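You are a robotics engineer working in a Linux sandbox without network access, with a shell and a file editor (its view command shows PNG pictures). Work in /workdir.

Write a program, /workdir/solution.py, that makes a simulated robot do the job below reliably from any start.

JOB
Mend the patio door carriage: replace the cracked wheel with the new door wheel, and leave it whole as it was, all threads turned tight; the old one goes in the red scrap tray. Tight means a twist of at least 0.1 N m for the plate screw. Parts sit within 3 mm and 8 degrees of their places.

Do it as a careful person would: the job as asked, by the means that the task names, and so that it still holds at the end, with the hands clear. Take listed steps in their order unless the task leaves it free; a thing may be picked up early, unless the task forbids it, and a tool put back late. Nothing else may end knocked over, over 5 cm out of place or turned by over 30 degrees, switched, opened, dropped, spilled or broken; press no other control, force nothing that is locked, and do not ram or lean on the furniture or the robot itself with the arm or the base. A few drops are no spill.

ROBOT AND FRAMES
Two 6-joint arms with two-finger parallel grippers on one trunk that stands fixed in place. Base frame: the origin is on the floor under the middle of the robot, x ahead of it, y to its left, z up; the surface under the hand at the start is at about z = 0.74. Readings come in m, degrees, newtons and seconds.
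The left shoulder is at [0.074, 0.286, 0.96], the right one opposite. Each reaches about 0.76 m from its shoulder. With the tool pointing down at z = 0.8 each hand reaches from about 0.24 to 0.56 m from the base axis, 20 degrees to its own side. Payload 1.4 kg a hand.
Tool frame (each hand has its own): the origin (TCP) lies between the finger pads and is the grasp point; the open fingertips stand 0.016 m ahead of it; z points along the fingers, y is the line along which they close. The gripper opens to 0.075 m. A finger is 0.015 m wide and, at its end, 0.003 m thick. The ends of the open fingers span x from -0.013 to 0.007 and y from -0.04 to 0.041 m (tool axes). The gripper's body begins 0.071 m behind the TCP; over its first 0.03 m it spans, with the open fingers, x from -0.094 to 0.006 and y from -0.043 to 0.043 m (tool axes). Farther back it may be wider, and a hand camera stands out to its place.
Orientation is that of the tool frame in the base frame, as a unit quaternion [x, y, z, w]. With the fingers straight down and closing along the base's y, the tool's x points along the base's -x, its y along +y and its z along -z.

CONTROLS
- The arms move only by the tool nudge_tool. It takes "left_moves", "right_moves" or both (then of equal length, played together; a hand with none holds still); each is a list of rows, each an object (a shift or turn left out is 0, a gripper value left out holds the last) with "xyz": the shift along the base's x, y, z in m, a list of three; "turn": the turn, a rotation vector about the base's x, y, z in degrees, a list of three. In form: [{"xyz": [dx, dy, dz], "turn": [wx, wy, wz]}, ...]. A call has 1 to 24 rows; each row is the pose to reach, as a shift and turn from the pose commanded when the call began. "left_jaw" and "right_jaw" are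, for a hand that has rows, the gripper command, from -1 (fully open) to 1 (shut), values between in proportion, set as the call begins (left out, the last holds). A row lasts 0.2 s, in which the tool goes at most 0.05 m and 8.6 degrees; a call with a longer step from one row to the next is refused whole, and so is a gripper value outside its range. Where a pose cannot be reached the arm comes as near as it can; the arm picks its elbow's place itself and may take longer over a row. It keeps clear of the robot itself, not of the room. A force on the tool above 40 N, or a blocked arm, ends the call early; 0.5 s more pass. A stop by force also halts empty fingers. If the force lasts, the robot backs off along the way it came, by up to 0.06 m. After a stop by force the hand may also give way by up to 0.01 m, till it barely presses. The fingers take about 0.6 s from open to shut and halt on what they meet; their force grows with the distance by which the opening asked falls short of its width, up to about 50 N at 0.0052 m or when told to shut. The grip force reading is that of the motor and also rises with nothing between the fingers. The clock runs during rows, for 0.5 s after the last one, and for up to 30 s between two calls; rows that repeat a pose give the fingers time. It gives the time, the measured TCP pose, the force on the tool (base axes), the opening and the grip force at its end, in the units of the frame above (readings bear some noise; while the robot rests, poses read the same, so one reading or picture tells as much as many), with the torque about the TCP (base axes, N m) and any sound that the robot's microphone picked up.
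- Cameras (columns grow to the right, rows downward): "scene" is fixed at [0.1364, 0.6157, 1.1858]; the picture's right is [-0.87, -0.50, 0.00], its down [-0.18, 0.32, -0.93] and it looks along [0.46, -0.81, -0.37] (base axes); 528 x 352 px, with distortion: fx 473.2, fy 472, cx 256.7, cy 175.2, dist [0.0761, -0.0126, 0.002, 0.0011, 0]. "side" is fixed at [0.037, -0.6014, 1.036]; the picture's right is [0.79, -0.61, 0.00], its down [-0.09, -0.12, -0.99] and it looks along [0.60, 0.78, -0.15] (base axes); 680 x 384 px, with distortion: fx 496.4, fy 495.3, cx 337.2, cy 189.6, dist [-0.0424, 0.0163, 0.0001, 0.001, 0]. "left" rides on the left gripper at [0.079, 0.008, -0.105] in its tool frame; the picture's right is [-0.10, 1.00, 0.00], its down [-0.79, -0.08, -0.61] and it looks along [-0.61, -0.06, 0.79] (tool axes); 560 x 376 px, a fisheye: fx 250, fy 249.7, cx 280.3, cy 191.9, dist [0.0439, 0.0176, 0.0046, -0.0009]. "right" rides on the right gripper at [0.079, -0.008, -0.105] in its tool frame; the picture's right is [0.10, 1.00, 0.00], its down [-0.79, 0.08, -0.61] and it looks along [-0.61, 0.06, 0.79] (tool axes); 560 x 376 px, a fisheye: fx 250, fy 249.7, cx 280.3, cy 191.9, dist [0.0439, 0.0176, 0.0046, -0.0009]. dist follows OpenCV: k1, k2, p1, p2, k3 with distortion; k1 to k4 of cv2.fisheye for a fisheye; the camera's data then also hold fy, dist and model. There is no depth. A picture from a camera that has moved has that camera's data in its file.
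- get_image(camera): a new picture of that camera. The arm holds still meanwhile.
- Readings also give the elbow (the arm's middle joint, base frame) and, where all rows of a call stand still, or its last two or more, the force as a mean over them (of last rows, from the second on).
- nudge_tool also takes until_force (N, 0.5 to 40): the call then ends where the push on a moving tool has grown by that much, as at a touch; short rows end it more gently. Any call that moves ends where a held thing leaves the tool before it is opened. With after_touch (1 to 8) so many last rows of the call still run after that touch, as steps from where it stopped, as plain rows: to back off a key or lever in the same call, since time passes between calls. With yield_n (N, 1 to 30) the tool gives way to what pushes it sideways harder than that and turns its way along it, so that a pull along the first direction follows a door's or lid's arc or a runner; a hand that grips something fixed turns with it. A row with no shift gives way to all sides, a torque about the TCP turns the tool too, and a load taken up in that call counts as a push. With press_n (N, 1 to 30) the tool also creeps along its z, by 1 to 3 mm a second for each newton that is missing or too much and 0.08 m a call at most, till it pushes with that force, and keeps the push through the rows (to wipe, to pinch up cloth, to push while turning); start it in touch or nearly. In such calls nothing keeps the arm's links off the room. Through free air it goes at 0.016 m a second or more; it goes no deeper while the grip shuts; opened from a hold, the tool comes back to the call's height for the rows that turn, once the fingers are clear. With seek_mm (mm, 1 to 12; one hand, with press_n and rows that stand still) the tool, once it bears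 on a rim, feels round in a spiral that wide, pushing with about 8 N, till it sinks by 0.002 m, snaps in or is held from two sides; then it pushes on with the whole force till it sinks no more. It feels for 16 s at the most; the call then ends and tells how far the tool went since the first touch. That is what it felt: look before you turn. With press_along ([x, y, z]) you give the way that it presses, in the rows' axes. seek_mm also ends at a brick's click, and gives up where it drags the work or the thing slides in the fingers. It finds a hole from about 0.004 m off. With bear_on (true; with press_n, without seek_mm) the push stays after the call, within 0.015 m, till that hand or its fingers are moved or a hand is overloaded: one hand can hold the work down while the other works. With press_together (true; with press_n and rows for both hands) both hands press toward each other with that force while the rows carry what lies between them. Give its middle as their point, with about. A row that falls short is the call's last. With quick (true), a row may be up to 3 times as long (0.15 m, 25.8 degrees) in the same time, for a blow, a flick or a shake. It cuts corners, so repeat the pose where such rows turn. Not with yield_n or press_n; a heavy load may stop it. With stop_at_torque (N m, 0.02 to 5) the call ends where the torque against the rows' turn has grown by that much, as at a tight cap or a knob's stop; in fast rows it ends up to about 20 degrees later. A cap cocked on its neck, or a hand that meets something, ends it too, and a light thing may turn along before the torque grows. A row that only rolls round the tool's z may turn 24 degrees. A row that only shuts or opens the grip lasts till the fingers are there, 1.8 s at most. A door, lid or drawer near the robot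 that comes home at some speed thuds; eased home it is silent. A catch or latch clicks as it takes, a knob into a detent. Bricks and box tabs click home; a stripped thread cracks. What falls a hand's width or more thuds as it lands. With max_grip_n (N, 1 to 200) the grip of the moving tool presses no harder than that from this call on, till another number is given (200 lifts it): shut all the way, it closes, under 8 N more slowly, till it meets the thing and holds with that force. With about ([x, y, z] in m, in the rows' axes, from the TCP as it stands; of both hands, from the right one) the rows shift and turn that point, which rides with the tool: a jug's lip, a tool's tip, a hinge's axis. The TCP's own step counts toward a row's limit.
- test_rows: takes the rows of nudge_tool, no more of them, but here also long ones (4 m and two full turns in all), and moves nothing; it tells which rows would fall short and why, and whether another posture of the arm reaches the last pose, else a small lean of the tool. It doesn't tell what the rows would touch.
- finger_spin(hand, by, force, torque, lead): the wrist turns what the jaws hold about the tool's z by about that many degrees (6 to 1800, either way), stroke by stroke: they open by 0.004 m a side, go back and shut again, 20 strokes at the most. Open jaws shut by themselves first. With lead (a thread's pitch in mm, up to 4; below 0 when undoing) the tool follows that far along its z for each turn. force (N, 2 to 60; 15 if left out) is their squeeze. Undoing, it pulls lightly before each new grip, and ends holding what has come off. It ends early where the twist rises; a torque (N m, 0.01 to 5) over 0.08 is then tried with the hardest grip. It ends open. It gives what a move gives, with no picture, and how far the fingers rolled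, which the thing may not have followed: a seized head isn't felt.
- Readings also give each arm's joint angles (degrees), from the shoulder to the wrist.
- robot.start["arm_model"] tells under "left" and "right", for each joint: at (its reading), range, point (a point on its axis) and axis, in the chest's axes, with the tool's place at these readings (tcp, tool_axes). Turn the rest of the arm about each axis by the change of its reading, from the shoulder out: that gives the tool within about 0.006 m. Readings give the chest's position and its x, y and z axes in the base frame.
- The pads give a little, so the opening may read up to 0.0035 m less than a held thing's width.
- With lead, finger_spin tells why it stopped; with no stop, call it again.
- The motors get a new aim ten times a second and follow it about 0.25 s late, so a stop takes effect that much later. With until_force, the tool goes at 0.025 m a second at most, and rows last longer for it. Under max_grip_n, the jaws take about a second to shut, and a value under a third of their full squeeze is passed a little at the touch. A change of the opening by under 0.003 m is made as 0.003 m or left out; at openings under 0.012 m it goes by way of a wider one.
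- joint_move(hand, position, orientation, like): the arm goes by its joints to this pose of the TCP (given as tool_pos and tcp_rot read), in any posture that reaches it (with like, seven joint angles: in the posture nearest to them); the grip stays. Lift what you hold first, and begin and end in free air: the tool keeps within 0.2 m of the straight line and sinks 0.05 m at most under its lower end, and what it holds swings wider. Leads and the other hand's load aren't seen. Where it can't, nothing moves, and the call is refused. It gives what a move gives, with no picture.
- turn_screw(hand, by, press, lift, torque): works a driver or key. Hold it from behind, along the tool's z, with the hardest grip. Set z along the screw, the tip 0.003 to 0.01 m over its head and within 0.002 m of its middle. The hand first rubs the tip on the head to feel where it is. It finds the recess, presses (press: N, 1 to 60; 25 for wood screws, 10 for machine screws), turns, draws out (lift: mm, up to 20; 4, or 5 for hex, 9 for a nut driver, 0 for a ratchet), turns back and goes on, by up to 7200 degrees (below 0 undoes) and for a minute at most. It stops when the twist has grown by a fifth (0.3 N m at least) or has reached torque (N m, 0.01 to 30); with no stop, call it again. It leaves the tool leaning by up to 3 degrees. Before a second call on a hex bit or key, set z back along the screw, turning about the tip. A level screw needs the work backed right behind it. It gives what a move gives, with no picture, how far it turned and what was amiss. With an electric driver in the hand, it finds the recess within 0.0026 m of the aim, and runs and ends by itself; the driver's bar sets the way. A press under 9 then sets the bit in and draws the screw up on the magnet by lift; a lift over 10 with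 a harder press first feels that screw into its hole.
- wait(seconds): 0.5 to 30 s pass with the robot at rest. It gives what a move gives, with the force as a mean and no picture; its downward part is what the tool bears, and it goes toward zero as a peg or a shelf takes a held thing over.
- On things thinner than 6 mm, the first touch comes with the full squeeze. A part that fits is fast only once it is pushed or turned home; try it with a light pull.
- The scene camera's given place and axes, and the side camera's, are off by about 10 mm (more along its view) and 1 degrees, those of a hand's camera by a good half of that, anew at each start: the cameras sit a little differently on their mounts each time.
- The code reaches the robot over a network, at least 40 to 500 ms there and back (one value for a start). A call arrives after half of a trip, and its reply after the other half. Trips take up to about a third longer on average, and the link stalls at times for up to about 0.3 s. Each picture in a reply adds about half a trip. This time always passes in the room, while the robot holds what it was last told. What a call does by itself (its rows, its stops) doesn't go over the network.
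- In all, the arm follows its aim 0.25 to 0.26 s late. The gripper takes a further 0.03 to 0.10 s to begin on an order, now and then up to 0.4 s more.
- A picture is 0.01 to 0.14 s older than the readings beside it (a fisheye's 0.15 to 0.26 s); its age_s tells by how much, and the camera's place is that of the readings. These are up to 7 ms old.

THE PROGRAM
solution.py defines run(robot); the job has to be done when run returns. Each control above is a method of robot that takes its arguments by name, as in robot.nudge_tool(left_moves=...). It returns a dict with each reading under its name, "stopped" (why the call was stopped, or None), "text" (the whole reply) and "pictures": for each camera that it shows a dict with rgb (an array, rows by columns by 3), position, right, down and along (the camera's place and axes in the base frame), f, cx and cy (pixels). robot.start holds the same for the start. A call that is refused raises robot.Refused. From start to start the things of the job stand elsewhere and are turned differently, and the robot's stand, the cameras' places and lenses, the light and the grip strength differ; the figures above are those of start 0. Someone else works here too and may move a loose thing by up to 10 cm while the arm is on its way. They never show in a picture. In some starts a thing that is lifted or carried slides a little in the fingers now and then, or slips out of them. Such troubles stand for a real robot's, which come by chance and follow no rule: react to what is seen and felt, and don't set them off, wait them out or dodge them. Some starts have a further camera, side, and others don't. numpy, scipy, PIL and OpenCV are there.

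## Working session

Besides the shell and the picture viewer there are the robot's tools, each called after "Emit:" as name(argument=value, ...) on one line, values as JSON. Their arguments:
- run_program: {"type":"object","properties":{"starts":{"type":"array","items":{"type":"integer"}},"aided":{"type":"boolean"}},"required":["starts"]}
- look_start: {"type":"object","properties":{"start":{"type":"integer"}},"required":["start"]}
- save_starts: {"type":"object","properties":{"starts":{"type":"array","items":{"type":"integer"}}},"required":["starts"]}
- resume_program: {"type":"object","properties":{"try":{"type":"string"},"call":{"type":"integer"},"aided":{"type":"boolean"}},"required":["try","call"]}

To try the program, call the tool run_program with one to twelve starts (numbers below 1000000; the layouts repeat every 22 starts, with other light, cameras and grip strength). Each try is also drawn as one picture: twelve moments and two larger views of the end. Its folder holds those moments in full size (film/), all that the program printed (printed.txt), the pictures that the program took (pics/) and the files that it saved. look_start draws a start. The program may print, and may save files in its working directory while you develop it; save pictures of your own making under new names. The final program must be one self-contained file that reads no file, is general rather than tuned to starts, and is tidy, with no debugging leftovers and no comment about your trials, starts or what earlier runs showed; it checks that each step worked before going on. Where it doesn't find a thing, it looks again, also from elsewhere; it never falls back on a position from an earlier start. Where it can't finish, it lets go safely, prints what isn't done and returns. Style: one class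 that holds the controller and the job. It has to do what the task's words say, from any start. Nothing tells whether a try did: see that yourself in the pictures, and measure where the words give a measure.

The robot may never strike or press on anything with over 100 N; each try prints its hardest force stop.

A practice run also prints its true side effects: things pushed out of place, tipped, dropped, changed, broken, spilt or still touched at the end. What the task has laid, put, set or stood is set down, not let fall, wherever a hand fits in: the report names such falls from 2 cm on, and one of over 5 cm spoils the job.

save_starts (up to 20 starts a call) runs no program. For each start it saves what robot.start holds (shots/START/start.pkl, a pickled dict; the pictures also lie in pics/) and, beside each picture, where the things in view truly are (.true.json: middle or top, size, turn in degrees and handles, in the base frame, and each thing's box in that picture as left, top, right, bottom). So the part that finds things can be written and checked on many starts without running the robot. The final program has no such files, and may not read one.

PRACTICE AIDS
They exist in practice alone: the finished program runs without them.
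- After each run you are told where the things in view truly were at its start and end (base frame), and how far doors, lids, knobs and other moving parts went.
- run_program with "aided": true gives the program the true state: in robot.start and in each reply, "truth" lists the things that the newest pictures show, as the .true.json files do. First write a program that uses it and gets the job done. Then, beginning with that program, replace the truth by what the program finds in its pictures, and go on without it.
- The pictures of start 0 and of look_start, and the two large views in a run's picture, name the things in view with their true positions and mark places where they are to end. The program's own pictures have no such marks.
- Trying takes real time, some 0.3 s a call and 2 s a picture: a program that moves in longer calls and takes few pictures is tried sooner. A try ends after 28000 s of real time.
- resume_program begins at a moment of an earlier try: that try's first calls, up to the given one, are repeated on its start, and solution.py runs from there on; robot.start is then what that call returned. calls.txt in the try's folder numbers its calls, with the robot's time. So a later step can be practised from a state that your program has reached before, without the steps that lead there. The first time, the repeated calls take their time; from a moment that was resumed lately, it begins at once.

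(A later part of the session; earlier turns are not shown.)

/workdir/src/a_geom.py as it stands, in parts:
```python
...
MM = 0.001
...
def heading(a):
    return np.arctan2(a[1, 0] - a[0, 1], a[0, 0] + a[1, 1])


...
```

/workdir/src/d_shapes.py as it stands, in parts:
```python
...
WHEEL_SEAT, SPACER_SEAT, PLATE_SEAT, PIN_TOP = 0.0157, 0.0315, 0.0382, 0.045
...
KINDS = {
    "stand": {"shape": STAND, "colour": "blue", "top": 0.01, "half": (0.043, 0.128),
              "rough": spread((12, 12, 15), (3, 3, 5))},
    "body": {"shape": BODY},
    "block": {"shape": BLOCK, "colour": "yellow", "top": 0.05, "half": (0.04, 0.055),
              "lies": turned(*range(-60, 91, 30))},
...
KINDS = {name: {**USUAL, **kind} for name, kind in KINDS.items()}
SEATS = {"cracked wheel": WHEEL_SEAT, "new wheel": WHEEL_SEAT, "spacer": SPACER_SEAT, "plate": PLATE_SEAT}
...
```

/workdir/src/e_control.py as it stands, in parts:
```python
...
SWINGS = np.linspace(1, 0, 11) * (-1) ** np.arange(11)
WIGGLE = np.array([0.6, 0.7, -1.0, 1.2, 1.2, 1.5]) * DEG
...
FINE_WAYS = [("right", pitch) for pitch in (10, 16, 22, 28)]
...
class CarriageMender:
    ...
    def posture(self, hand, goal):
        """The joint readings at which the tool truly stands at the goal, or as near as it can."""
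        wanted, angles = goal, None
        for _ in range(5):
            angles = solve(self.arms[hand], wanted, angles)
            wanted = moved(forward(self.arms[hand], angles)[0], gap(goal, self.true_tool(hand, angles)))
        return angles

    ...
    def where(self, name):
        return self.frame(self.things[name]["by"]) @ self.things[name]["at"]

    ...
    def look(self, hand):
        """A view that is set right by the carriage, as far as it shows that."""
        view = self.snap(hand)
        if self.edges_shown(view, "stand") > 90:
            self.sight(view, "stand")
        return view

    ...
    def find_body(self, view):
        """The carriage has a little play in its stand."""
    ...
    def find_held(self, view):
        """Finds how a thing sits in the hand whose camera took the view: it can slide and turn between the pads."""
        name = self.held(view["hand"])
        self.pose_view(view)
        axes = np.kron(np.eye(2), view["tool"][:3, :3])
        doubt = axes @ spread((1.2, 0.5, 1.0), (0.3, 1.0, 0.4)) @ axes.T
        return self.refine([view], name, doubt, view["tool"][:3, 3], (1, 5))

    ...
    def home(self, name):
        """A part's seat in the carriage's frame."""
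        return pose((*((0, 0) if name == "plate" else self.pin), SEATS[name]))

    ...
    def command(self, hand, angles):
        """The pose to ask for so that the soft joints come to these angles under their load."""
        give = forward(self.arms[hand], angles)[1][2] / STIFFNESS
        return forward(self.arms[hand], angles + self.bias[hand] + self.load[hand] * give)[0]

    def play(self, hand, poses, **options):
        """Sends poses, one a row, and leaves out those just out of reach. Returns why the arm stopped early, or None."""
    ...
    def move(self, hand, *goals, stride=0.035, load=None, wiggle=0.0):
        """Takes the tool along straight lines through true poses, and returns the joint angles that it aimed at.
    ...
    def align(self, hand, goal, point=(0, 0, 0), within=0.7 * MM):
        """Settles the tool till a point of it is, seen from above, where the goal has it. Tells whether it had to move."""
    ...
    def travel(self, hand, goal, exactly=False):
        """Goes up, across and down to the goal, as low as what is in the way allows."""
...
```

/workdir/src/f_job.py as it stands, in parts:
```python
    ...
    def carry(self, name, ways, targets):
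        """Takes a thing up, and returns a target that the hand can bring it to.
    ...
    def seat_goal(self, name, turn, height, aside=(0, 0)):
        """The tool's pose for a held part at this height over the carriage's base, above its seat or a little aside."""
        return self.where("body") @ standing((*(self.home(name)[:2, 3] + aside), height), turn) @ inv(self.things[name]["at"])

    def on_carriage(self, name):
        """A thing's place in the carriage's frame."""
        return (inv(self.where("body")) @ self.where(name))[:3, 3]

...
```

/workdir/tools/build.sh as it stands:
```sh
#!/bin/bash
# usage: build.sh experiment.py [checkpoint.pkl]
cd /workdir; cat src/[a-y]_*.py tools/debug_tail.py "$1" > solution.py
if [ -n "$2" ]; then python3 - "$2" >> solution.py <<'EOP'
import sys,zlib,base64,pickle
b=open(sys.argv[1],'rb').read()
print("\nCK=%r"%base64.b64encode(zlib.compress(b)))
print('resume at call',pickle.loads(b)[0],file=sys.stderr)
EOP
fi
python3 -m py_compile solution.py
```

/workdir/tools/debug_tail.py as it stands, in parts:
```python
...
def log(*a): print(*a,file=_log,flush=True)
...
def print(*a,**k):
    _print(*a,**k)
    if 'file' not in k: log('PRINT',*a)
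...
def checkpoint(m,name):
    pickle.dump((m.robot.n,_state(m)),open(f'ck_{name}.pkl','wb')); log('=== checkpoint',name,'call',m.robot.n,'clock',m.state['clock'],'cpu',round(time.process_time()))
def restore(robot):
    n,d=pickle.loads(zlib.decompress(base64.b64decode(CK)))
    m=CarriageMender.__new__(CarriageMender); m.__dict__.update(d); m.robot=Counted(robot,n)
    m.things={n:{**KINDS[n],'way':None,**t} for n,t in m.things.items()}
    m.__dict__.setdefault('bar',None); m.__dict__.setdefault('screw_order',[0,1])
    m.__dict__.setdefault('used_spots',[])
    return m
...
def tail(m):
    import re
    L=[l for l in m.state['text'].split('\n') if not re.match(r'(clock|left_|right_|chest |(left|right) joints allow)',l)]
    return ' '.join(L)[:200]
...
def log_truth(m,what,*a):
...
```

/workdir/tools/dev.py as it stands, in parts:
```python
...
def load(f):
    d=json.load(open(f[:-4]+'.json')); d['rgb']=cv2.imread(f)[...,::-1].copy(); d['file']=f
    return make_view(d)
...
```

```bash
cd /workdir && sed -n 845,882p runs/039_start28/log.txt | cut -c1-420; echo; sed -n 712,750p runs/039_start40/log.txt | cut -c1-420
```

```text
      play 294 right 13 [0.5, 0.7, 2.0, 0.3, -0.2, -0.1] [0.4, 0.2, -1.9] 0.0516   
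   align [0.5 0.7 1.9]
snap right v_295
sight right stand 0.83 434 [-0.3, -0.1, -0.1, -0.0, -0.0, -0.0] 1.1
body 0.74 148 [0.0, -0.1, 0.0, -0.0, -0.0, -0.0]
refine plate 1 0.83 209 [-0.0, 0.0, 0.0, -0.0, -0.0, -0.0] 1
   align [1.  0.7 8.7]
      play 296 right 13 [0.5, 0.9, 2.2, -0.0, -0.1, 0.3] [1.9, 1.1, -2.1] 0.0516   
   align [0.6 0.9 2.1]
      play 297 right 13 [-0.1, -0.0, -1.3, 0.0, 0.0, -0.1] [0.0, -0.1, -2.9] 0.0516   
   align [-0.1 -0.  -1.3]
>> over the pin  plate@[-0.1, -0.1, 48.7] 
      T r wheel [-6, 40, 24] 0 | er ring [-6, 40, 35] 0 | r wheel [-6, -40, 24] 0 | er ring [-6, -40, 35] 0 | e plate [0, 0, 58] 0 | e screw [1, 95, 52] 0 | e screw [1, -93, 52] 0 | d wheel [-73, 220, 12] 0 | ge body [0, 0, 27] 0 | r shaft [25, -218, 6] 9660.2 | l block [25, -218, 35] 0 | bar [32, -218, 108] -0.005 | wdriver [28, -219, 159] 1 | ap tray [-73, 220, 14] 0
      play 298 right 16 [0.4, -0.0, 0.0, 0.1, -0.1, 0.1] [0.7, -0.1, -2.4] 0.0518   
>> seeking  plate@[0.4, 0.0, 42.0] 
      T r wheel [-6, 40, 24] 0 | er ring [-5, 40, 35] 0 | r wheel [-5, -40, 24] 0 | er ring [-5, -40, 35] 0 | e plate [0, 0, 51] 1 | e screw [0, 94, 46] 0 | e screw [-7, -100, 53] 74 | d wheel [-73, 220, 12] 0 | ge body [0, 0, 27] 0 | r shaft [25, -218, 6] 9660.2 | l block [25, -218, 35] 0 | bar [32, -218, 108] -0.005 | ap tray [-73, 220, 14] 0 | wdriver [28, -219, 159] 1
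      play 299 right 4 [-0.7, 1.2, 0.9, 0.1, 0.0, 0.3] [0.5, 0.7, -0.6] 0.0518   
>> pushed [0.5, 0.7, -0.6]  plate@[-0.7, 1.2, 39.0] 
      T r wheel [-6, 40, 24] 0 | er ring [-5, 40, 35] 0 | r wheel [-5, -40, 24] 0 | er ring [-5, -40, 35] 0 | e plate [0, 0, 48] 1 | e screw [0, 94, 46] 0 | e screw [-8, -100, 50] 74 | d wheel [-73, 220, 12] 0 | ge body [0, 0, 27] 0 | r shaft [25, -218, 6] 9660.2 | l block [25, -218, 35] 0 | bar [32, -218, 108] -0.005 | ap tray [-73, 220, 14] 0 | wdriver [28, -219, 159] 1
      play 300 right 14 [-0.1, 0.2, 0.8, 0.1, 0.0, 0.2] [-0.7, -1.9, 0.1] 0.0518   
>> pushed [-0.7, -1.9, 0.1]  plate@[-0.2, 0.3, 39.0] 
      T r wheel [-6, 40, 24] 0 | er ring [-5, 40, 35] 0 | r wheel [-5, -40, 24] 0 | er ring [-5, -40, 35] 0 | e plate [0, 0, 48] 1 | e screw [0, 94, 46] 0 | e screw [-8, -100, 50] 74 | d wheel [-73, 220, 12] 0 | ge body [0, 0, 27] 0 | r shaft [25, -218, 6] 9660.2 | l block [25, -218, 35] 0 | bar [32, -218, 108] -0.005 | ap tray [-73, 220, 14] 0 | wdriver [28, -219, 159] 1
      play 301 right 16 [0.0, 0.3, 0.7, 0.1, -0.0, 0.2] [1.1, 0.1, 2.9] 0.0518   
>> pushed [1.1, 0.1, 2.9]  plate@[0.0, 0.4, 38.9] 
      T r wheel [-6, 40, 24] 0 | er ring [-5, 40, 35] 0 | r wheel [-5, -40, 24] 0 | er ring [-5, -40, 35] 0 | e plate [0, 0, 48] 1 | e screw [0, 94, 46] 0 | e screw [-8, -100, 50] 74 | d wheel [-73, 220, 12] 0 | ge body [0, 0, 27] 0 | r shaft [25, -218, 6] 9660.2 | l block [25, -218, 35] 0 | bar [32, -218, 108] -0.005 | ap tray [-73, 220, 14] 0 | wdriver [28, -219, 159] 1
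      play 302 right 19 [0.5, -0.2, 0.2, -0.1, -0.1, 0.1] [0.9, 0.6, 10.5] 0.0518   
>> pushed [0.9, 0.6, 10.5]  plate@[0.6, -0.2, 38.5] 
      T r wheel [-6, 40, 24] 0 | er ring [-5, 40, 35] 0 | r wheel [-5, -40, 24] 0 | er ring [-5, -40, 35] 0 | e plate [0, 0, 48] 0 | e screw [0, 94, 46] 0 | e screw [-7, -100, 50] 74 | d wheel [-73, 220, 12] 0 | ge body [0, 0, 27] 0 | r shaft [25, -218, 6] 9660.2 | l block [25, -218, 35] 0 | bar [32, -218, 108] -0.005 | ap tray [-73, 220, 14] 0 | wdriver [28, -219, 159] 1
      play 303 right 3 [0.4, 0.0, 0.9, 0.1, -0.1, -0.0] [2.3, 2.8, 1.5] 0.0518   
      play 304 right 3 [-0.4, -0.5, 1.7, 0.0, 0.1, -0.0] [-1.7, -0.1, 0.5] 0.0629  {'max_grip_n': 200, 'right_jaw': -0.6800000000000002} 
      play 305 right 10 [-1.1, -0.6, -5.6, -0.3, 0.7, -0.0] [-0.2, -0.3, 0.6] 0.0629   
snap right v_306
sight right stand 0.77 560 [0.3, -0.1, 0.2, 0.1, 0.0, -0.1] 1.2
body 0.76 275 [0.2, -0.1, 0.0, -0.0, -0.0, -0.4]
refine plate 1 0.86 232 [-0.2, -0.0, 0.3, -0.1, -0.2, -0.2] 1
>> seated plate [-0.2, -0.0, 0.3, -0.0, -0.2, -0.2]  
      T r wheel [-6, 40, 24] 0 | r wheel [-5, -40, 24] 0 | e plate [0, 0, 48] 0 | e screw [0, 94, 46] 0 | e screw [-7, -100, 50] 74 | d wheel [-73, 220, 12] 0 | ge body [0, 0, 27] 0 | bar [32, -218, 108] -0.005 | r shaft [25, -218, 6] 9660.2 | wdriver [28, -219, 159] 1 | l block [25, -218, 35] 0 | ap tray [-73, 220, 14] 0
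=== checkpoint 10 call 306 clock 617.4 cpu 62

   align [1.7 1.3 0.5]
      play 251 right 13 [2.0, 1.4, 2.5, 0.2, -0.4, -0.1] [0.0, 0.2, -2.4] 0.0517   
   align [2.  1.6 2.2]
      play 252 right 13 [0.2, 0.4, -1.4, 0.0, 0.1, 0.0] [1.0, 0.7, -3.4] 0.0517   
   align [ 0.1  0.4 -1.4]
snap right v_253
sight right stand 0.83 431 [0.0, 0.2, -0.2, -0.0, 0.0, 0.0] 0.6
body 0.75 137 [-0.3, 0.0, 0.0, -0.0, -0.0, -0.0]
refine plate 1 0.82 206 [-0.0, -0.0, 0.0, 0.0, -0.0, 0.0] 1
   align [0.2 0.1 5.9]
      play 254 right 13 [0.6, -0.3, 0.3, 0.0, -0.3, -0.1] [0.9, -0.2, -2.7] 0.0517   
   align [ 0.6 -0.3  0.2]
>> over the pin  plate@[0.6, -0.3, 50.2] 
      T r wheel [-7, 40, 24] 0 | er ring [-6, 40, 35] 0 | r wheel [-6, -40, 24] 0 | er ring [-6, -40, 35] 0 | e plate [0, -1, 59] 0 | e screw [0, 93, 54] 0 | e screw [0, -95, 53] 0 | d wheel [132, 148, 12] 0 | ge body [0, 0, 27] 0 | ap tray [131, 148, 14] 0 | r shaft [108, -201, 6] 12046.2 | l block [109, -201, 35] 0 | bar [115, -201, 108] -0.005 | wdriver [111, -201, 159] 1
      play 255 right 16 [-0.5, 0.4, 1.9, 0.1, 0.1, 0.3] [-0.3, -0.5, -1.9] 0.0517   
>> seeking  plate@[-0.5, 0.5, 43.9] 
      T r wheel [-7, 40, 24] 0 | er ring [-6, 40, 35] 0 | r wheel [-6, -40, 24] 0 | er ring [-6, -40, 35] 0 | e plate [0, 0, 54] 0 | e screw [-7, 91, 48] 2 | e screw [0, -94, 47] 0 | d wheel [132, 148, 12] 0 | ge body [0, 0, 27] 0 | ap tray [131, 148, 14] 0 | r shaft [108, -201, 6] 12046.2 | l block [109, -201, 35] 0 | bar [115, -201, 108] -0.005 | wdriver [111, -201, 159] 1
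      play 256 right 14 [-0.7, -0.6, 0.2, 0.1, 0.4, 0.1] [0.6, -0.6, -1.7] 0.0517   
>> seeking  plate@[-0.8, -0.4, 42.3] 
      T r wheel [-7, 40, 24] 0 | er ring [-6, 40, 35] 0 | r wheel [-6, -40, 24] 0 | er ring [-6, -40, 35] 0 | e plate [-1, 0, 52] 1 | e screw [-8, 90, 47] 1 | e screw [0, -94, 46] 0 | d wheel [132, 148, 12] 0 | ge body [0, 0, 27] 0 | ap tray [131, 148, 14] 0 | r shaft [108, -201, 6] 12046.2 | l block [109, -201, 35] 0 | bar [115, -201, 108] -0.005 | wdriver [111, -201, 159] 1
      play 257 right 3 [0.2, -0.2, 1.4, 0.2, 0.1, 0.2] [-1.2, -0.1, -0.8] 0.0517   
>> pushed [-1.2, -0.1, -0.8]  plate@[0.1, 0.0, 39.6] 
      T r wheel [-7, 40, 24] 0 | er ring [-6, 40, 35] 0 | r wheel [-6, -40, 24] 0 | er ring [-6, -40, 35] 0 | e plate [0, 0, 50] 1 | e screw [-7, 91, 47] 1 | e screw [0, -94, 46] 0 | d wheel [132, 148, 12] 0 | ge body [0, 0, 27] 0 | ap tray [131, 148, 14] 0 | r shaft [108, -201, 6] 12046.2 | l block [109, -201, 35] 0 | bar [115, -201, 108] -0.005 | wdriver [111, -201, 159] 1
      play 258 right 14 [-0.7, -0.1, 1.4, 0.0, 0.2, 0.1] [-0.2, -0.4, -0.6] 0.0517   
>> pushed [-0.2, -0.4, -0.6]  plate@[-0.8, -0.0, 39.7] 
      T r wheel [-7, 40, 24] 0 | er ring [-6, 40, 35] 0 | r wheel [-6, -40, 24] 0 | er ring [-6, -40, 35] 0 | e plate [-1, -1, 50] 1 | e screw [-7, 90, 47] 1 | e screw [0, -94, 46] 0 | d wheel [132, 148, 12] 0 | ge body [0, 0, 27] 0 | ap tray [131, 148, 14] 0 | r shaft [108, -201, 6] 12046.2 | l block [109, -201, 35] 0 | bar [115, -201, 108] -0.005 | wdriver [111, -201, 159] 1
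      play 259 right 16 [-0.4, -0.8, 0.6, -0.3, 0.0, -0.1] [0.4, 0.4, 4.6] 0.0517   
>> pushed [0.4, 0.4, 4.6]  plate@[-0.5, -1.0, 38.8] 
      T r wheel [-7, 40, 24] 0 | er ring [-6, 40, 35] 0 | r wheel [-6, -40, 24] 0 | er ring [-6, -40, 35] 0 | e plate [-1, -1, 49] 1 | e screw [-9, 90, 47] 1 | e screw [0, -94, 46] 0 | d wheel [132, 148, 12] 0 | ge body [0, 0, 27] 0 | ap tray [131, 148, 14] 0 | r shaft [108, -201, 6] 12046.2 | l block [109, -201, 35] 0 | bar [115, -201, 108] -0.005 | wdriver [111, -201, 159] 1
      play 260 right 2 [-0.1, -1.1, 0.8, -0.3, 0.0, -0.1] [1.8, 1.6, 1.8] 0.0517   
      play 261 right 3 [-0.1, -1.6, 0.8, -0.2, 0.1, -0.1] [0.3, 0.3, 0.3] 0.0627  {'max_grip_n': 200, 'right_jaw': -0.6800000000000002} 
      play 262 right 10 [-4.4, -3.1, -6.4, -0.5, 1.0, -0.1] [-1.9, -1.4, -0.4] 0.0627   
snap right v_263
sight right stand 0.8 591 [0.5, 0.2, -0.1, 0.1, -0.2, -0.1] 2.3
body 0.77 281 [-0.5, 0.1, 0.0, -0.0, -0.0, -0.0]
refine plate 1 0.84 229 [-0.4, 0.1, 0.6, 0.1, -0.0, 0.1] 1
>> seated plate [-0.4, 0.1, 0.6, 0.1, -0.0, 0.1]  
      T r wheel [-7, 40, 24] 0 | r wheel [-6, -40, 24] 0 | e plate [-1, 0, 48] 0 | e screw [-7, 91, 47] 0 | e screw [0, -94, 46] 0 | d wheel [132, 148, 12] 0 | ge body [0, 0, 27] 0 | ap tray [131, 148, 14] 0 | bar [115, -201, 108] -0.005 | r shaft [108, -201, 6] 12046.2 | wdriver [111, -201, 159] 1 | l block [109, -201, 35] 0
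=== checkpoint 10 call 263 clock 675.2 cpu 44
```

```bash
cd /workdir && cat > tools/seat_stats.py <<'EOF'
import glob,re,sys
for f in sorted(glob.glob('runs/0[2-9]*/log.txt')):
    L=open(f).read().split('\n'); on=False; out=[]
    for i,l in enumerate(L):
        if l.startswith('#####'): on='fit the plate' in l
        if on and re.match(r'>> (over the pin|seeking|pushed|seated)',l) and i+1<len(L) and L[i+1].startswith('      T'):
            s=re.findall(r'e screw (\[[^]]*\] \S+)',L[i+1]); p=re.findall(r'e plate (\[[^]]*\] \S+)',L[i+1])
            out.append(l.split()[1][:4]+' P'+''.join(p)+' S'+' '.join(s))
    if out: print(f[5:-8]); [print('    ',o) for o in out]
EOF
python3 tools/seat_stats.py | tail -190
```

```text
     push P[4, 0, 55] 1 S[4, 95, 49] 1 [5, -93, 49] 1
     push P[2, 0, 55] 1 S[3, 95, 49] 1 [4, -93, 48] 1
     push P[0, -1, 50] 1 S[4, 97, 47] 2 [0, -94, 46] 0
     push P[0, -1, 50] 1 S[4, 97, 47] 2 [0, -94, 46] 0
     push P[0, -1, 50] 1 S[4, 97, 47] 2 [0, -94, 46] 0
     seat P[0, -1, 50] 1 S[4, 97, 47] 1 [0, -94, 46] 0
025_start0
     over P[0, -1, 57] 0 S[1, 94, 51] 0 [1, -94, 51] 0
     seek P[0, 0, 52] 1 S[4, 98, 47] 1 [0, -94, 46] 0
     seek P[0, 0, 51] 1 S[4, 98, 47] 2 [0, -94, 46] 0
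     push P[0, 0, 50] 1 S[4, 98, 47] 1 [0, -94, 46] 0
     push P[0, -1, 50] 1 S[5, 97, 47] 1 [0, -94, 46] 0
     push P[-1, -1, 49] 1 S[4, 97, 47] 1 [0, -94, 46] 0
     seat P[-1, 0, 48] 0 S[3, 97, 47] 0 [0, -94, 46] 0
026_start1
     over P[1, 0, 59] 0 S[2, 95, 53] 0 [2, -93, 53] 0
     seek P[0, 0, 51] 0 S[0, 94, 46] 0 [0, -94, 46] 0
     push P[0, 0, 48] 0 S[0, 94, 46] 0 [0, -94, 46] 0
     seat P[0, 0, 48] 0 S[0, 94, 46] 0 [0, -94, 46] 0
026_start2
     over P[1, -1, 58] 0 S[2, 94, 52] 0 [2, -94, 52] 0
     seek P[0, 0, 52] 0 S[5, 97, 47] 2 [0, -94, 46] 0
     seek P[0, 0, 51] 1 S[5, 98, 47] 1 [0, -94, 46] 0
     push P[0, 0, 50] 1 S[5, 98, 47] 2 [0, -94, 46] 0
     push P[0, -1, 50] 1 S[4, 97, 47] 2 [0, -94, 46] 0
     push P[0, -1, 50] 1 S[4, 97, 47] 1 [0, -94, 46] 0
     seat P[0, 0, 48] 0 S[5, 97, 47] 0 [0, -94, 46] 0
026_start3
     over P[0, 0, 59] 0 S[-1, 93, 52] 0 [-1, -95, 53] 0
     seek P[0, 0, 52] 0 S[0, 94, 46] 0 [0, -94, 46] 0
     push P[0, -1, 48] 0 S[0, 94, 46] 0 [0, -94, 46] 0
     seat P[0, -1, 48] 0 S[0, 94, 46] 0 [0, -94, 46] 0
028_start1
     over P[1, -1, 59] 0 S[2, 94, 53] 0 [2, -94, 53] 0
     seek P[1, -1, 53] 0 S[2, 94, 47] 0 [2, -94, 47] 0
     seek P[0, 0, 49] 0 S[0, 94, 46] 0 [0, -94, 46] 0
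     push P[0, 0, 48] 0 S[0, 94, 46] 0 [0, -94, 46] 0
     seat P[0, 0, 48] 0 S[0, 94, 46] 0 [0, -94, 46] 0
028_start3
     over P[0, 0, 59] 0 S[1, 95, 53] 0 [1, -93, 52] 0
     seek P[0, 0, 50] 0 S[0, 94, 46] 0 [0, -94, 46] 0
     push P[0, -1, 48] 0 S[0, 94, 46] 0 [0, -94, 46] 0
     seat P[0, 0, 48] 0 S[0, 94, 46] 0 [0, -94, 46] 0
028_start5
     over P[1, 0, 59] 0 S[2, 95, 53] 0 [1, -93, 53] 0
     seek P[0, -1, 50] 0 S[0, 94, 46] 0 [0, -94, 46] 0
     push P[0, -1, 48] 0 S[0, 94, 46] 0 [0, -94, 46] 0
     push P[0, -1, 48] 0 S[0, 94, 46] 0 [0, -94, 46] 0
     push P[0, -1, 48] 0 S[0, 94, 46] 0 [0, -94, 46] 0
     seat P[0, -1, 48] 0 S[0, 94, 46] 0 [0, -94, 46] 0
031_start10
     over P[-1, 1, 59] 0 S[0, 96, 53] 0 [1, -92, 53] 0
     seek P[0, 0, 52] 0 S[0, 94, 46] 0 [0, -94, 47] 0
     seek P[-1, 0, 48] 0 S[0, 94, 46] 0 [0, -94, 46] 0
     push P[0, 0, 48] 0 S[0, 94, 46] 0 [0, -94, 46] 0
     seat P[-1, 0, 48] 0 S[0, 94, 46] 0 [0, -94, 46] 0
031_start11
     over P[0, 0, 57] 0 S[1, 95, 52] 0 [1, -93, 51] 0
     seek P[1, 0, 52] 1 S[5, 98, 47] 1 [0, -94, 46] 0
     seek P[0, 0, 51] 1 S[5, 98, 47] 1 [0, -94, 46] 0
     push P[0, 0, 50] 1 S[5, 98, 47] 1 [0, -94, 46] 0
     push P[0, 0, 50] 1 S[4, 98, 47] 2 [0, -94, 46] 0
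     push P[0, -1, 50] 1 S[4, 97, 47] 2 [0, -94, 46] 0
     seat P[0, 0, 48] 0 S[4, 97, 47] 0 [0, -94, 46] 0
031_start13
     over P[1, -1, 58] 0 S[0, 93, 52] 0 [2, -94, 52] 0
     seek P[0, 0, 51] 0 S[0, 94, 46] 0 [0, -94, 46] 0
     push P[0, 0, 48] 0 S[0, 94, 46] 0 [0, -94, 46] 0
     push P[0, 0, 48] 0 S[0, 94, 46] 0 [0, -94, 46] 0
     seat P[0, 0, 48] 0 S[0, 94, 46] 0 [0, -94, 46] 0
031_start14
     over P[0, 0, 59] 0 S[1, 95, 54] 0 [1, -92, 53] 0
     seek P[0, 0, 50] 0 S[0, 94, 46] 0 [0, -94, 46] 0
     push P[0, 1, 48] 0 S[0, 94, 46] 0 [0, -94, 46] 0
     seat P[0, 0, 48] 0 S[0, 94, 46] 0 [0, -94, 46] 0
031_start15
     over P[0, 0, 59] 0 S[0, 94, 53] 0 [0, -94, 53] 0
     seek P[-1, -1, 48] 0 S[0, 94, 46] 0 [0, -94, 46] 0
     push P[0, 0, 48] 0 S[0, 94, 46] 0 [0, -94, 46] 0
     seat P[0, 0, 48] 0 S[0, 94, 46] 0 [0, -94, 46] 0
031_start16
     over P[1, -1, 58] 0 S[2, 94, 52] 0 [2, -94, 52] 0
     seek P[1, 0, 52] 1 S[6, 97, 47] 1 [0, -94, 46] 0
     push P[1, 0, 50] 1 S[6, 98, 47] 2 [0, -94, 46] 0
     push P[1, 0, 50] 1 S[6, 97, 47] 2 [0, -94, 46] 0
     push P[0, 0, 49] 1 S[5, 97, 47] 0 [0, -94, 46] 0
     seat P[0, 1, 48] 0 S[4, 99, 47] 1 [0, -94, 46] 0
031_start20
     over P[0, 0, 59] 0 S[1, 95, 53] 0 [1, -93, 53] 0
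     seek P[0, 0, 51] 0 S[0, 94, 46] 0 [0, -94, 46] 0
     seek P[-1, 0, 48] 0 S[0, 94, 46] 0 [0, -94, 46] 0
     push P[-1, 0, 48] 0 S[0, 94, 46] 0 [0, -94, 46] 0
     seat P[-1, 0, 48] 0 S[0, 94, 46] 0 [0, -94, 46] 0
031_start21
     over P[1, -1, 60] 0 S[2, 94, 54] 0 [2, -94, 54] 0
     seek P[1, 0, 53] 0 S[2, 95, 47] 0 [0, -94, 47] 0
     seek P[0, -1, 48] 0 S[0, 94, 46] 0 [0, -94, 46] 0
     push P[0, -1, 48] 0 S[0, 94, 46] 0 [0, -94, 46] 0
     seat P[0, -1, 48] 0 S[0, 94, 46] 0 [0, -94, 46] 0
031_start7
     over P[0, 0, 58] 0 S[1, 94, 51] 0 [2, -94, 52] 0
     seek P[1, 0, 53] 1 S[0, 94, 46] 0 [8, -94, 48] 1
     seek P[1, 0, 50] 1 S[0, 94, 46] 0 [10, -91, 47] 2
     push P[1, 0, 50] 1 S[0, 94, 46] 0 [10, -91, 47] 2
     push P[0, 1, 50] 1 S[0, 94, 46] 0 [12, -90, 47] 2
     push P[0, 1, 49] 1 S[0, 94, 46] 0 [11, -90, 47] 2
     seat P[0, 0, 48] 0 S[0, 94, 46] 0 [12, -90, 47] 0
034_start18
     over P[0, 0, 59] 0 S[1, 95, 53] 0 [1, -93, 53] 0
     seek P[-1, 0, 51] 0 S[0, 94, 46] 0 [0, -94, 46] 0
     push P[-1, 0, 48] 0 S[0, 94, 46] 0 [0, -94, 46] 0
     seat P[-1, 0, 48] 0 S[0, 94, 46] 0 [0, -94, 46] 0
034_start4
     over P[0, 0, 61] 0 S[0, 95, 55] 0 [0, -93, 55] 0
     seek P[0, 1, 52] 0 S[4, 98, 47] 1 [0, -94, 46] 0
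     seek P[-1, 1, 51] 1 S[4, 98, 47] 1 [0, -94, 46] 0
     push P[0, 1, 50] 1 S[5, 98, 47] 1 [0, -94, 46] 0
     push P[0, 0, 49] 1 S[6, 98, 47] 2 [0, -94, 46] 0
     push P[0, 0, 48] 1 S[4, 97, 47] 1 [0, -94, 46] 0
     seat P[0, 0, 48] 0 S[5, 98, 47] 1 [0, -94, 46] 0
034_start9
     over P[0, 0, 59] 0 S[1, 95, 53] 0 [1, -93, 54] 0
     seek P[0, 1, 53] 0 S[1, 96, 47] 0 [2, -92, 47] 1
     seek P[0, 0, 49] 0 S[0, 94, 46] 0 [0, -94, 46] 0
     push P[0, 1, 48] 0 S[0, 94, 46] 0 [0, -94, 46] 0
     seat P[0, 1, 48] 0 S[0, 94, 46] 0 [0, -94, 46] 0
039_start22
     over P[1, 0, 57] 0 S[2, 95, 51] 0 [1, -93, 51] 0
     seek P[0, 0, 50] 0 S[0, 94, 46] 0 [0, -94, 46] 0
     push P[0, 0, 48] 0 S[0, 94, 46] 0 [0, -94, 46] 0
     push P[0, 1, 48] 0 S[0, 94, 46] 0 [0, -94, 46] 0
     seat P[0, 1, 48] 0 S[0, 94, 46] 0 [0, -94, 46] 0
039_start24
     over P[0, -1, 59] 0 S[1, 94, 53] 0 [0, -94, 53] 0
     seek P[0, -1, 51] 0 S[0, 94, 46] 0 [0, -94, 46] 0
     push P[0, -1, 48] 0 S[0, 94, 46] 0 [0, -94, 46] 0
     push P[0, -1, 48] 0 S[0, 94, 46] 0 [0, -94, 46] 0
     seat P[0, 0, 48] 0 S[0, 94, 46] 0 [0, -94, 46] 0
039_start28
     over P[0, 0, 58] 0 S[1, 95, 52] 0 [1, -93, 52] 0
     seek P[0, 0, 51] 1 S[0, 94, 46] 0 [-7, -100, 53] 74
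     push P[0, 0, 48] 1 S[0, 94, 46] 0 [-8, -100, 50] 74
     push P[0, 0, 48] 1 S[0, 94, 46] 0 [-8, -100, 50] 74
     push P[0, 0, 48] 1 S[0, 94, 46] 0 [-8, -100, 50] 74
     push P[0, 0, 48] 0 S[0, 94, 46] 0 [-7, -100, 50] 74
     seat P[0, 0, 48] 0 S[0, 94, 46] 0 [-7, -100, 50] 74
039_start30
     over P[0, 0, 60] 0 S[1, 94, 54] 0 [1, -94, 54] 0
     seek P[1, 0, 52] 1 S[4, 98, 47] 1 [0, -94, 46] 0
     seek P[1, 0, 51] 1 S[4, 98, 47] 1 [0, -94, 46] 0
     seek P[0, -1, 52] 1 S[4, 97, 48] 1 [0, -94, 46] 0
     seek P[0, 0, 50] 1 S[4, 98, 47] 1 [0, -94, 46] 0
     push P[0, 0, 50] 1 S[5, 98, 47] 2 [0, -94, 46] 0
     push P[0, 0, 50] 1 S[6, 98, 47] 1 [0, -94, 46] 0
     push P[0, -1, 49] 1 S[7, 97, 47] 0 [0, -94, 46] 0
     push P[0, 0, 48] 0 S[4, 97, 47] 5 [0, -94, 46] 0
     seat P[0, 0, 48] 0 S[1, 95, 46] 24 [0, -94, 46] 0
039_start34
     over P[1, -1, 59] 0 S[2, 93, 53] 0 [1, -95, 53] 0
     seek P[1, -1, 49] 0 S[0, 94, 46] 0 [0, -94, 46] 0
     push P[0, -1, 48] 0 S[0, 94, 46] 0 [0, -94, 46] 0
     seat P[0, -1, 48] 0 S[0, 94, 46] 0 [0, -94, 46] 0
039_start39
     over P[0, -1, 58] 0 S[1, 93, 53] 0 [1, -95, 52] 0
     seek P[0, -1, 51] 2 S[0, 94, 46] 0 [0, -94, 46] 0
     push P[-1, -1, 48] 2 S[0, 94, 46] 0 [0, -94, 46] 0
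     push P[-1, -1, 48] 2 S[0, 94, 46] 0 [0, -94, 46] 0
     seat P[0, -1, 48] 0 S[0, 94, 46] 0 [0, -94, 46] 0
039_start40
     over P[0, -1, 59] 0 S[0, 93, 54] 0 [0, -95, 53] 0
     seek P[0, 0, 54] 0 S[-7, 91, 48] 2 [0, -94, 47] 0
     seek P[-1, 0, 52] 1 S[-8, 90, 47] 1 [0, -94, 46] 0
     push P[0, 0, 50] 1 S[-7, 91, 47] 1 [0, -94, 46] 0
     push P[-1, -1, 50] 1 S[-7, 90, 47] 1 [0, -94, 46] 0
     push P[-1, -1, 49] 1 S[-9, 90, 47] 1 [0, -94, 46] 0
     seat P[-1, 0, 48] 0 S[-7, 91, 47] 0 [0, -94, 46] 0
039_start41
     over P[1, -1, 59] 0 S[2, 93, 53] 0 [1, -94, 52] 0
     seek P[1, 0, 53] 0 S[8, 94, 47] 0 [2, -93, 47] 0
     seek P[1, 0, 52] 1 S[8, 98, 47] 2 [0, -94, 46] 0
     push P[0, 1, 50] 1 S[9, 98, 47] 1 [0, -94, 46] 0
     push P[0, -1, 50] 1 S[9, 97, 47] 2 [0, -94, 46] 0
     push P[0, -1, 49] 1 S[8, 97, 47] 1 [0, -94, 46] 0
     push P[0, -1, 48] 0 S[11, 97, 47] 3 [0, -94, 46] 0
     seat P[0, -1, 48] 0 S[10, 97, 47] 3 [0, -94, 46] 0
039_start43
     over P[0, 0, 58] 0 S[0, 95, 52] 0 [1, -93, 52] 0
     seek P[0, 0, 51] 0 S[0, 94, 46] 0 [0, -94, 46] 0
     push P[0, 0, 48] 0 S[0, 94, 46] 0 [0, -94, 46] 0
     seat P[0, 0, 48] 0 S[0, 94, 46] 0 [0, -94, 46] 0
```

```bash
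cd /workdir && cat > exp/e17.py <<'EOF'
def T(m,tag):
    o=m.body_truth
    out=[]
    for t in m.robot.truth:
        if t['name'] in('plate screw','side plate'):
            out.append(f"{np.round((np.array(t['centre'])-o)/MM,1).tolist()} t{t.get('tilt')}")
    log('TT',tag,m.robot.n,np.round(m.on_carriage('plate')/MM,1),' | '.join(out),tail(m))
def run(robot):
    m=restore(robot); name='plate'
    try:
        thing, seat = m.things[name], SEATS[name]
        turn = heading(m.carry(name, FINE_WAYS, [m.where("body") @ m.home(name)])) - heading(m.where("body"))
        log([t for t in m.robot.truth if 'screw' in t['name'] or 'plate' in t['name']])
        m.travel("right", m.seat_goal(name, turn, PIN_TOP + 0.022), exactly=True)
        for hover in (0.012, 0.005):
            view = m.look("right"); m.find_body(view); m.find_held(view)
            m.align("right", m.seat_goal(name, turn, PIN_TOP + hover), thing["at"][:3, 3], hover / 6)
        log_truth(m,'over'); T(m,'over')
        # the usual move, one row a call
        angles=m.posture('right',m.seat_goal(name,turn,PIN_TOP-0.003))
        for h in (48,46,44,43,42):
            m.play('right',[m.command('right',m.posture('right',m.seat_goal(name,turn,h*MM)))]); T(m,'down %s'%h)
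        for part in SWINGS:
            m.play('right',[m.command('right',angles+0.6*WIGGLE*part)]); T(m,'wiggle %.1f'%part)
        for h in (41,40,39,38,37,40,44,48,52):
            m.play('right',[m.command('right',m.posture('right',m.seat_goal(name,turn,h*MM)))]); T(m,'down %s'%h)
    except Exception: print(traceback.format_exc()[-600:])
EOF
tools/build.sh exp/e17.py runs/039_start40/ck_09.pkl
```

```text
resume at call 235
```

Emit:
resume_program(try="runs/039_start40", call=235, aided=true)

```text
start 40: the program ran to its end; ended at 678 s after 42 calls; force stops 0; side effects: bog cover is still touched; picture: runs/040_start40/film.png
truly, at the start (base frame, m): door wheel middle [0.374, -0.301, 0.748], turned 32.0 degrees; door wheel middle [0.484, -0.19, 0.764], turned -90.0 degrees; side plate middle [0.49, -0.15, 0.788], turned -90.0 degrees; plate screw middle [0.49, -0.056, 0.782], turned -90.0 degrees; plate screw middle [0.49, -0.244, 0.782], turned -90.0 degrees; cracked wheel middle [0.484, -0.11, 0.764], turned -90.0 degrees; red scrap tray top [0.621, -0.002, 0.744], turned -3.0 degrees; electric cross screwdriver middle [0.597, -0.351, 0.899], turned -83.0 degrees; carriage body middle [0.49, -0.15, 0.767], turned -90.0 degrees; way bar (green end pushed in: it drives in; red: o middle [0.593, -0.352, 0.848], slid to 0.005 (shut -0.005, open 0.005); electric cross screwdriver shaft middle [0.598, -0.351, 0.795], turned to -0.0 degrees (shut 0.0, open 360.0); tool block middle [0.598, -0.351, 0.775], turned -83.0 degrees; scrap tray middle [0.621, -0.002, 0.754], turned -93.0 degrees
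truly, at the end (base frame, m): door wheel middle [0.483, -0.11, 0.764], turned 40.0 degrees; spacer ring middle [0.484, -0.11, 0.775], turned -90.0 degrees; door wheel middle [0.484, -0.19, 0.764], turned -90.0 degrees; spacer ring middle [0.484, -0.19, 0.775], turned -90.0 degrees; side plate middle [0.489, -0.15, 0.797], turned -90.0 degrees; plate screw middle [0.493, -0.052, 0.792], turned 76.0 degrees; plate screw middle [0.489, -0.244, 0.79], turned -161.0 degrees; cracked wheel middle [0.622, -0.002, 0.752], turned -73.0 degrees; red scrap tray top [0.621, -0.002, 0.744], turned -3.0 degrees; carriage body middle [0.49, -0.15, 0.767], turned -90.0 degrees; scrap tray middle [0.621, -0.002, 0.754], turned -93.0 degrees; electric cross screwdriver shaft middle [0.599, -0.351, 0.795], turned to 12046.2 degrees (shut 0.0, open 360.0); tool block middle [0.599, -0.351, 0.775], turned -82.0 degrees; way bar (green end pushed in: it drives in; red: o middle [0.605, -0.351, 0.848], slid to -0.005 (shut -0.005, open 0.005); electric cross screwdriver middle [0.601, -0.351, 0.899], turned -83.0 degrees; leaflet middle [0.806, -0.099, 0.873], turned -92.0 degrees
truly, parts that move: way bar (green end pushed in: it drives in; red: o slides from -5 (shut) to 5 (open) mm: 5 at the start, -5 to 5 on the way, -5 at the end; electric cross screwdriver shaft turns from 0 (shut) to 360 (open) degrees: -0 at the start, -0 to 12046.2 on the way, 12046.2 at the end
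```

```bash
cd /workdir && grep "^TT\|^\[{" runs/040_start40/log.txt | cut -c1-900; ls runs/040_start40 runs/040_start40/pics | head -40
```

```text
[{'name': 'side plate', 'centre': [0.376, -0.134, 0.771], 'size': [0.21, 0.046, 0.018], 'yaw': -90.0, 'tilt': 0, 'foot_top_z': [0.761, 0.78]}, {'name': 'plate screw', 'centre': [0.377, -0.039, 0.765], 'size': [0.011, 0.011, 0.016], 'yaw': 60.0, 'tilt': 0, 'foot_top_z': [0.757, 0.773]}, {'name': 'plate screw', 'centre': [0.377, -0.227, 0.764], 'size': [0.011, 0.011, 0.016], 'yaw': -162.0, 'tilt': 0, 'foot_top_z': [0.756, 0.772]}, {'name': 'electric cross screwdriver shaft', 'centre': [0.599, -0.351, 0.795], 'moves': 'turns', 'axis': [0.02, 0.0, 1.0], 'pivot': [0.598, -0.351, 0.746], 'now': 12046.2, 'shut_open': [0.0, 360.0]}, {'name': 'electric cross screwdriver', 'centre': [0.601, -0.351, 0.899], 'size': [0.042, 0.042, 0.134], 'yaw': -83.0, 'tilt': 1, 'foot_top_z': [0.831, 0.967]}]
TT over 252 [-0.1 -0.1 49.2] [0.0, 0.0, 58.0] t0 | [1.0, 95.0, 52.0] t0 | [1.0, -94.0, 52.0] t0 
TT down 48 253 [ 0.6 -0.  48.9] [1.0, 0.0, 58.0] t0 | [2.0, 95.0, 52.0] t0 | [2.0, -93.0, 52.0] t0 
TT down 46 254 [ 0.5 -0.  48.4] [1.0, 0.0, 58.0] t0 | [2.0, 95.0, 52.0] t0 | [2.0, -93.0, 52.0] t0 
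TT down 44 255 [ 0.4  0.3 47.4] [1.0, 0.0, 57.0] t0 | [2.0, 95.0, 51.0] t0 | [2.0, -93.0, 51.0] t0 
TT down 43 256 [ 0.8 -0.7 46.6] [0.0, 0.0, 56.0] t0 | [2.0, 95.0, 51.0] t0 | [2.0, -93.0, 50.0] t0 
TT down 42 257 [ 0.9 -0.4 45.1] [1.0, 0.0, 55.0] t0 | [2.0, 95.0, 49.0] t0 | [2.0, -93.0, 49.0] t0 
TT wiggle 1.0 258 [ 0.2  0.4 44.2] [0.0, 0.0, 54.0] t0 | [2.0, 95.0, 48.0] t0 | [1.0, -93.0, 48.0] t0 
TT wiggle -0.9 259 [-0.2 -0.4 42.7] [0.0, 0.0, 52.0] t1 | [3.0, 98.0, 47.0] t2 | [0.0, -94.0, 46.0] t0 
TT wiggle 0.8 260 [-0.8  0.5 42.1] [0.0, 0.0, 52.0] t0 | [5.0, 98.0, 47.0] t0 | [0.0, -94.0, 46.0] t0 
TT wiggle -0.7 261 [ 0.5 -0.1 42.2] [0.0, 0.0, 52.0] t1 | [4.0, 98.0, 47.0] t1 | [0.0, -94.0, 46.0] t0 
TT wiggle 0.6 262 [-0.9 -0.1 42.2] [-1.0, 0.0, 52.0] t1 | [4.0, 98.0, 47.0] t0 | [0.0, -94.0, 46.0] t0 
TT wiggle -0.5 263 [-0.5 -0.8 42.6] [-1.0, 0.0, 52.0] t1 | [4.0, 98.0, 47.0] t0 | [0.0, -94.0, 46.0] t0 
TT wiggle 0.4 264 [-0.   0.3 42.7] [0.0, 0.0, 52.0] t1 | [5.0, 98.0, 47.0] t1 | [0.0, -94.0, 46.0] t0 
TT wiggle -0.3 265 [-0.4 -0.3 42.8] [-1.0, 0.0, 52.0] t1 | [4.0, 98.0, 47.0] t1 | [0.0, -94.0, 46.0] t0 
TT wiggle 0.2 266 [-0.4 -0.1 42.9] [-1.0, 0.0, 52.0] t1 | [4.0, 98.0, 47.0] t2 | [0.0, -94.0, 46.0] t0 
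TT wiggle -0.1 267 [-0.5 -0.2 42.9] [-1.0, 0.0, 52.0] t1 | [4.0, 98.0, 47.0] t0 | [0.0, -94.0, 46.0] t0 
TT wiggle 0.0 268 [-0.5 -0.2 42.9] [-1.0, 0.0, 52.0] t1 | [4.0, 98.0, 48.0] t1 | [0.0, -94.0, 46.0] t0 
TT down 41 269 [-0.5 -0.4 42.5] [0.0, 0.0, 52.0] t1 | [5.0, 98.0, 48.0] t2 | [0.0, -94.0, 46.0] t0 
TT down 40 270 [ 0.4 -0.8 42.6] [0.0, 0.0, 52.0] t1 | [5.0, 98.0, 48.0] t0 | [0.0, -94.0, 46.0] t0 
TT down 39 271 [ 0.4 -0.9 42.4] [0.0, 0.0, 52.0] t1 | [5.0, 98.0, 47.0] t2 | [0.0, -94.0, 46.0] t0 
TT down 38 272 [ 0.4 -0.6 42.2] [0.0, 0.0, 52.0] t1 | [6.0, 98.0, 47.0] t1 | [0.0, -94.0, 46.0] t0 
TT down 37 273 [ 0.7 -0.5 41.4] [0.0, 0.0, 51.0] t1 | [6.0, 98.0, 47.0] t2 | [0.0, -94.0, 46.0] t0 
TT down 40 274 [ 0.4 -0.1 41.9] [0.0, 0.0, 51.0] t1 | [5.0, 98.0, 47.0] t2 | [0.0, -94.0, 46.0] t0 
TT down 44 275 [-0.  -1.6 42.9] [0.0, 0.0, 53.0] t1 | [4.0, 98.0, 48.0] t3 | [0.0, -94.0, 46.0] t0 
TT down 48 276 [-1.2 -1.1 43.8] [-2.0, 0.0, 53.0] t1 | [4.0, 98.0, 48.0] t0 | [-1.0, -94.0, 46.0] t1 
TT down 52 277 [-1.2 -0.7 47.9] [-2.0, 0.0, 57.0] t1 | [4.0, 98.0, 52.0] t1 | [-1.0, -94.0, 50.0] t1 
runs/040_start40:
calls.txt
film
film.png
log.txt
pics
printed.txt
solution.py
v_238.pkl
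v_240.pkl
v_246.pkl
v_248.pkl
v_250.pkl

runs/040_start40/pics:
279_right.json
279_right.png
282_right.json
282_right.png
284_right.json
284_right.png
291_right.json
291_right.png
293_right.json
293_right.png
295_right.json
295_right.png
```

```bash
cd /workdir && cat > exp/cyc_head.py <<'EOF'
def screws(m):
    o=m.body_truth
    S=sorted([np.round((np.array(t['centre'])-o)/MM).astype(int).tolist()+[t.get('tilt')] for t in m.robot.truth if t['name']=='plate screw'],key=lambda s:-s[1])
    P=[np.round((np.array(t['centre'])-o)/MM).astype(int).tolist()+[t.get('tilt')] for t in m.robot.truth if t['name']=='side plate']
    return P,S
def T(m,tag):
    log('TT',tag,m.robot.n,np.round(m.on_carriage('plate')/MM,1),*screws(m),tail(m))
def bad(m):
    P,S=screws(m)
    return any(np.hypot(s[0]-P[0][0],abs(s[1]-P[0][1])-94)>3.2 or s[3]>10 for s in S)
def to_hover(m):
    name='plate'; thing=m.things[name]
    turn = heading(m.carry(name, FINE_WAYS, [m.where("body") @ m.home(name)])) - heading(m.where("body"))
    m.travel("right", m.seat_goal(name, turn, PIN_TOP + 0.022), exactly=True)
    for hover in (0.012, 0.005):
        view = m.look("right"); m.find_body(view); m.find_held(view)
        m.align("right", m.seat_goal(name, turn, PIN_TOP + hover), thing["at"][:3, 3], hover / 6)
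    log_truth(m,'over'); return turn
EOF
cat exp/cyc_head.py > exp/e18.py; cat >> exp/e18.py <<'EOF'
def run(robot):
    m=restore(robot); turn=to_hover(m); m.turn=turn; T(m,'hover'); checkpoint(m,'hover')
EOF
tools/build.sh exp/e18.py runs/039_start40/ck_09.pkl
```

```text
resume at call 235
```

Emit:
resume_program(try="runs/039_start40", call=235, aided=true)

```text
start 40: the program ran to its end; ended at 647 s after 17 calls; force stops 0; side effects: bog cover is still touched; picture: runs/041_start40/film.png
truly, at the start (base frame, m): door wheel middle [0.374, -0.301, 0.748], turned 32.0 degrees; door wheel middle [0.484, -0.19, 0.764], turned -90.0 degrees; side plate middle [0.49, -0.15, 0.788], turned -90.0 degrees; plate screw middle [0.49, -0.056, 0.782], turned -90.0 degrees; plate screw middle [0.49, -0.244, 0.782], turned -90.0 degrees; cracked wheel middle [0.484, -0.11, 0.764], turned -90.0 degrees; red scrap tray top [0.621, -0.002, 0.744], turned -3.0 degrees; electric cross screwdriver middle [0.597, -0.351, 0.899], turned -83.0 degrees; carriage body middle [0.49, -0.15, 0.767], turned -90.0 degrees; way bar (green end pushed in: it drives in; red: o middle [0.593, -0.352, 0.848], slid to 0.005 (shut -0.005, open 0.005); electric cross screwdriver shaft middle [0.598, -0.351, 0.795], turned to -0.0 degrees (shut 0.0, open 360.0); tool block middle [0.598, -0.351, 0.775], turned -83.0 degrees; scrap tray middle [0.621, -0.002, 0.754], turned -93.0 degrees
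truly, at the end (base frame, m): door wheel middle [0.483, -0.11, 0.764], turned 40.0 degrees; spacer ring middle [0.484, -0.11, 0.775], turned -90.0 degrees; door wheel middle [0.484, -0.19, 0.764], turned -90.0 degrees; spacer ring middle [0.484, -0.19, 0.775], turned -90.0 degrees; side plate middle [0.49, -0.15, 0.799], turned -90.0 degrees; plate screw middle [0.491, -0.057, 0.793], turned 62.0 degrees; plate screw middle [0.491, -0.245, 0.794], turned -160.0 degrees; cracked wheel middle [0.622, -0.002, 0.752], turned -73.0 degrees; red scrap tray top [0.621, -0.002, 0.744], turned -3.0 degrees; carriage body middle [0.49, -0.15, 0.767], turned -90.0 degrees; scrap tray middle [0.621, -0.002, 0.754], turned -93.0 degrees; electric cross screwdriver shaft middle [0.599, -0.351, 0.795], turned to 12046.2 degrees (shut 0.0, open 360.0); tool block middle [0.599, -0.351, 0.775], turned -82.0 degrees; way bar (green end pushed in: it drives in; red: o middle [0.605, -0.351, 0.848], slid to -0.005 (shut -0.005, open 0.005); electric cross screwdriver middle [0.601, -0.351, 0.899], turned -83.0 degrees; leaflet middle [0.806, -0.099, 0.873], turned -92.0 degrees
truly, parts that move: way bar (green end pushed in: it drives in; red: o slides from -5 (shut) to 5 (open) mm: 5 at the start, -5 to 5 on the way, -5 at the end; electric cross screwdriver shaft turns from 0 (shut) to 360 (open) degrees: -0 at the start, -0 to 12046.2 on the way, 12046.2 at the end
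```

```bash
cd /workdir && grep "^TT" runs/041_start40/log.txt; cat exp/cyc_head.py > exp/e19.py; cat >> exp/e19.py <<'EOF'
def run(robot):
    m=restore(robot); turn=m.turn; name='plate'; weight=KINDS[name]['weight']
    try:
        for k in range(14):
            m.move("right", m.seat_goal(name, turn, PIN_TOP - 0.003), stride=0.003, load=weight, wiggle=0.6); T(m,'seek')
            if bad(m): break
            m.move("right", m.seat_goal(name, turn, PLATE_SEAT), stride=0.005, load=weight-1.5); T(m,'push')
            if bad(m): break
            m.move("right", m.seat_goal(name, turn, PIN_TOP+0.008), stride=0.004, load=weight+1); 
            m.align("right", m.seat_goal(name, turn, PIN_TOP + 0.005), m.things[name]["at"][:3, 3], 0.8*MM); m.load['right']=weight; T(m,'up')
            if bad(m): break
    except Exception: print(traceback.format_exc()[-600:])
EOF
tools/build.sh exp/e19.py runs/041_start40/ck_hover.pkl
```

```text
TT hover 252 [ 0.3  0.2 49.9] [[0, 0, 59, 0]] [[1, 93, 53, 0], [1, -95, 53, 0]] resume at call 252
```

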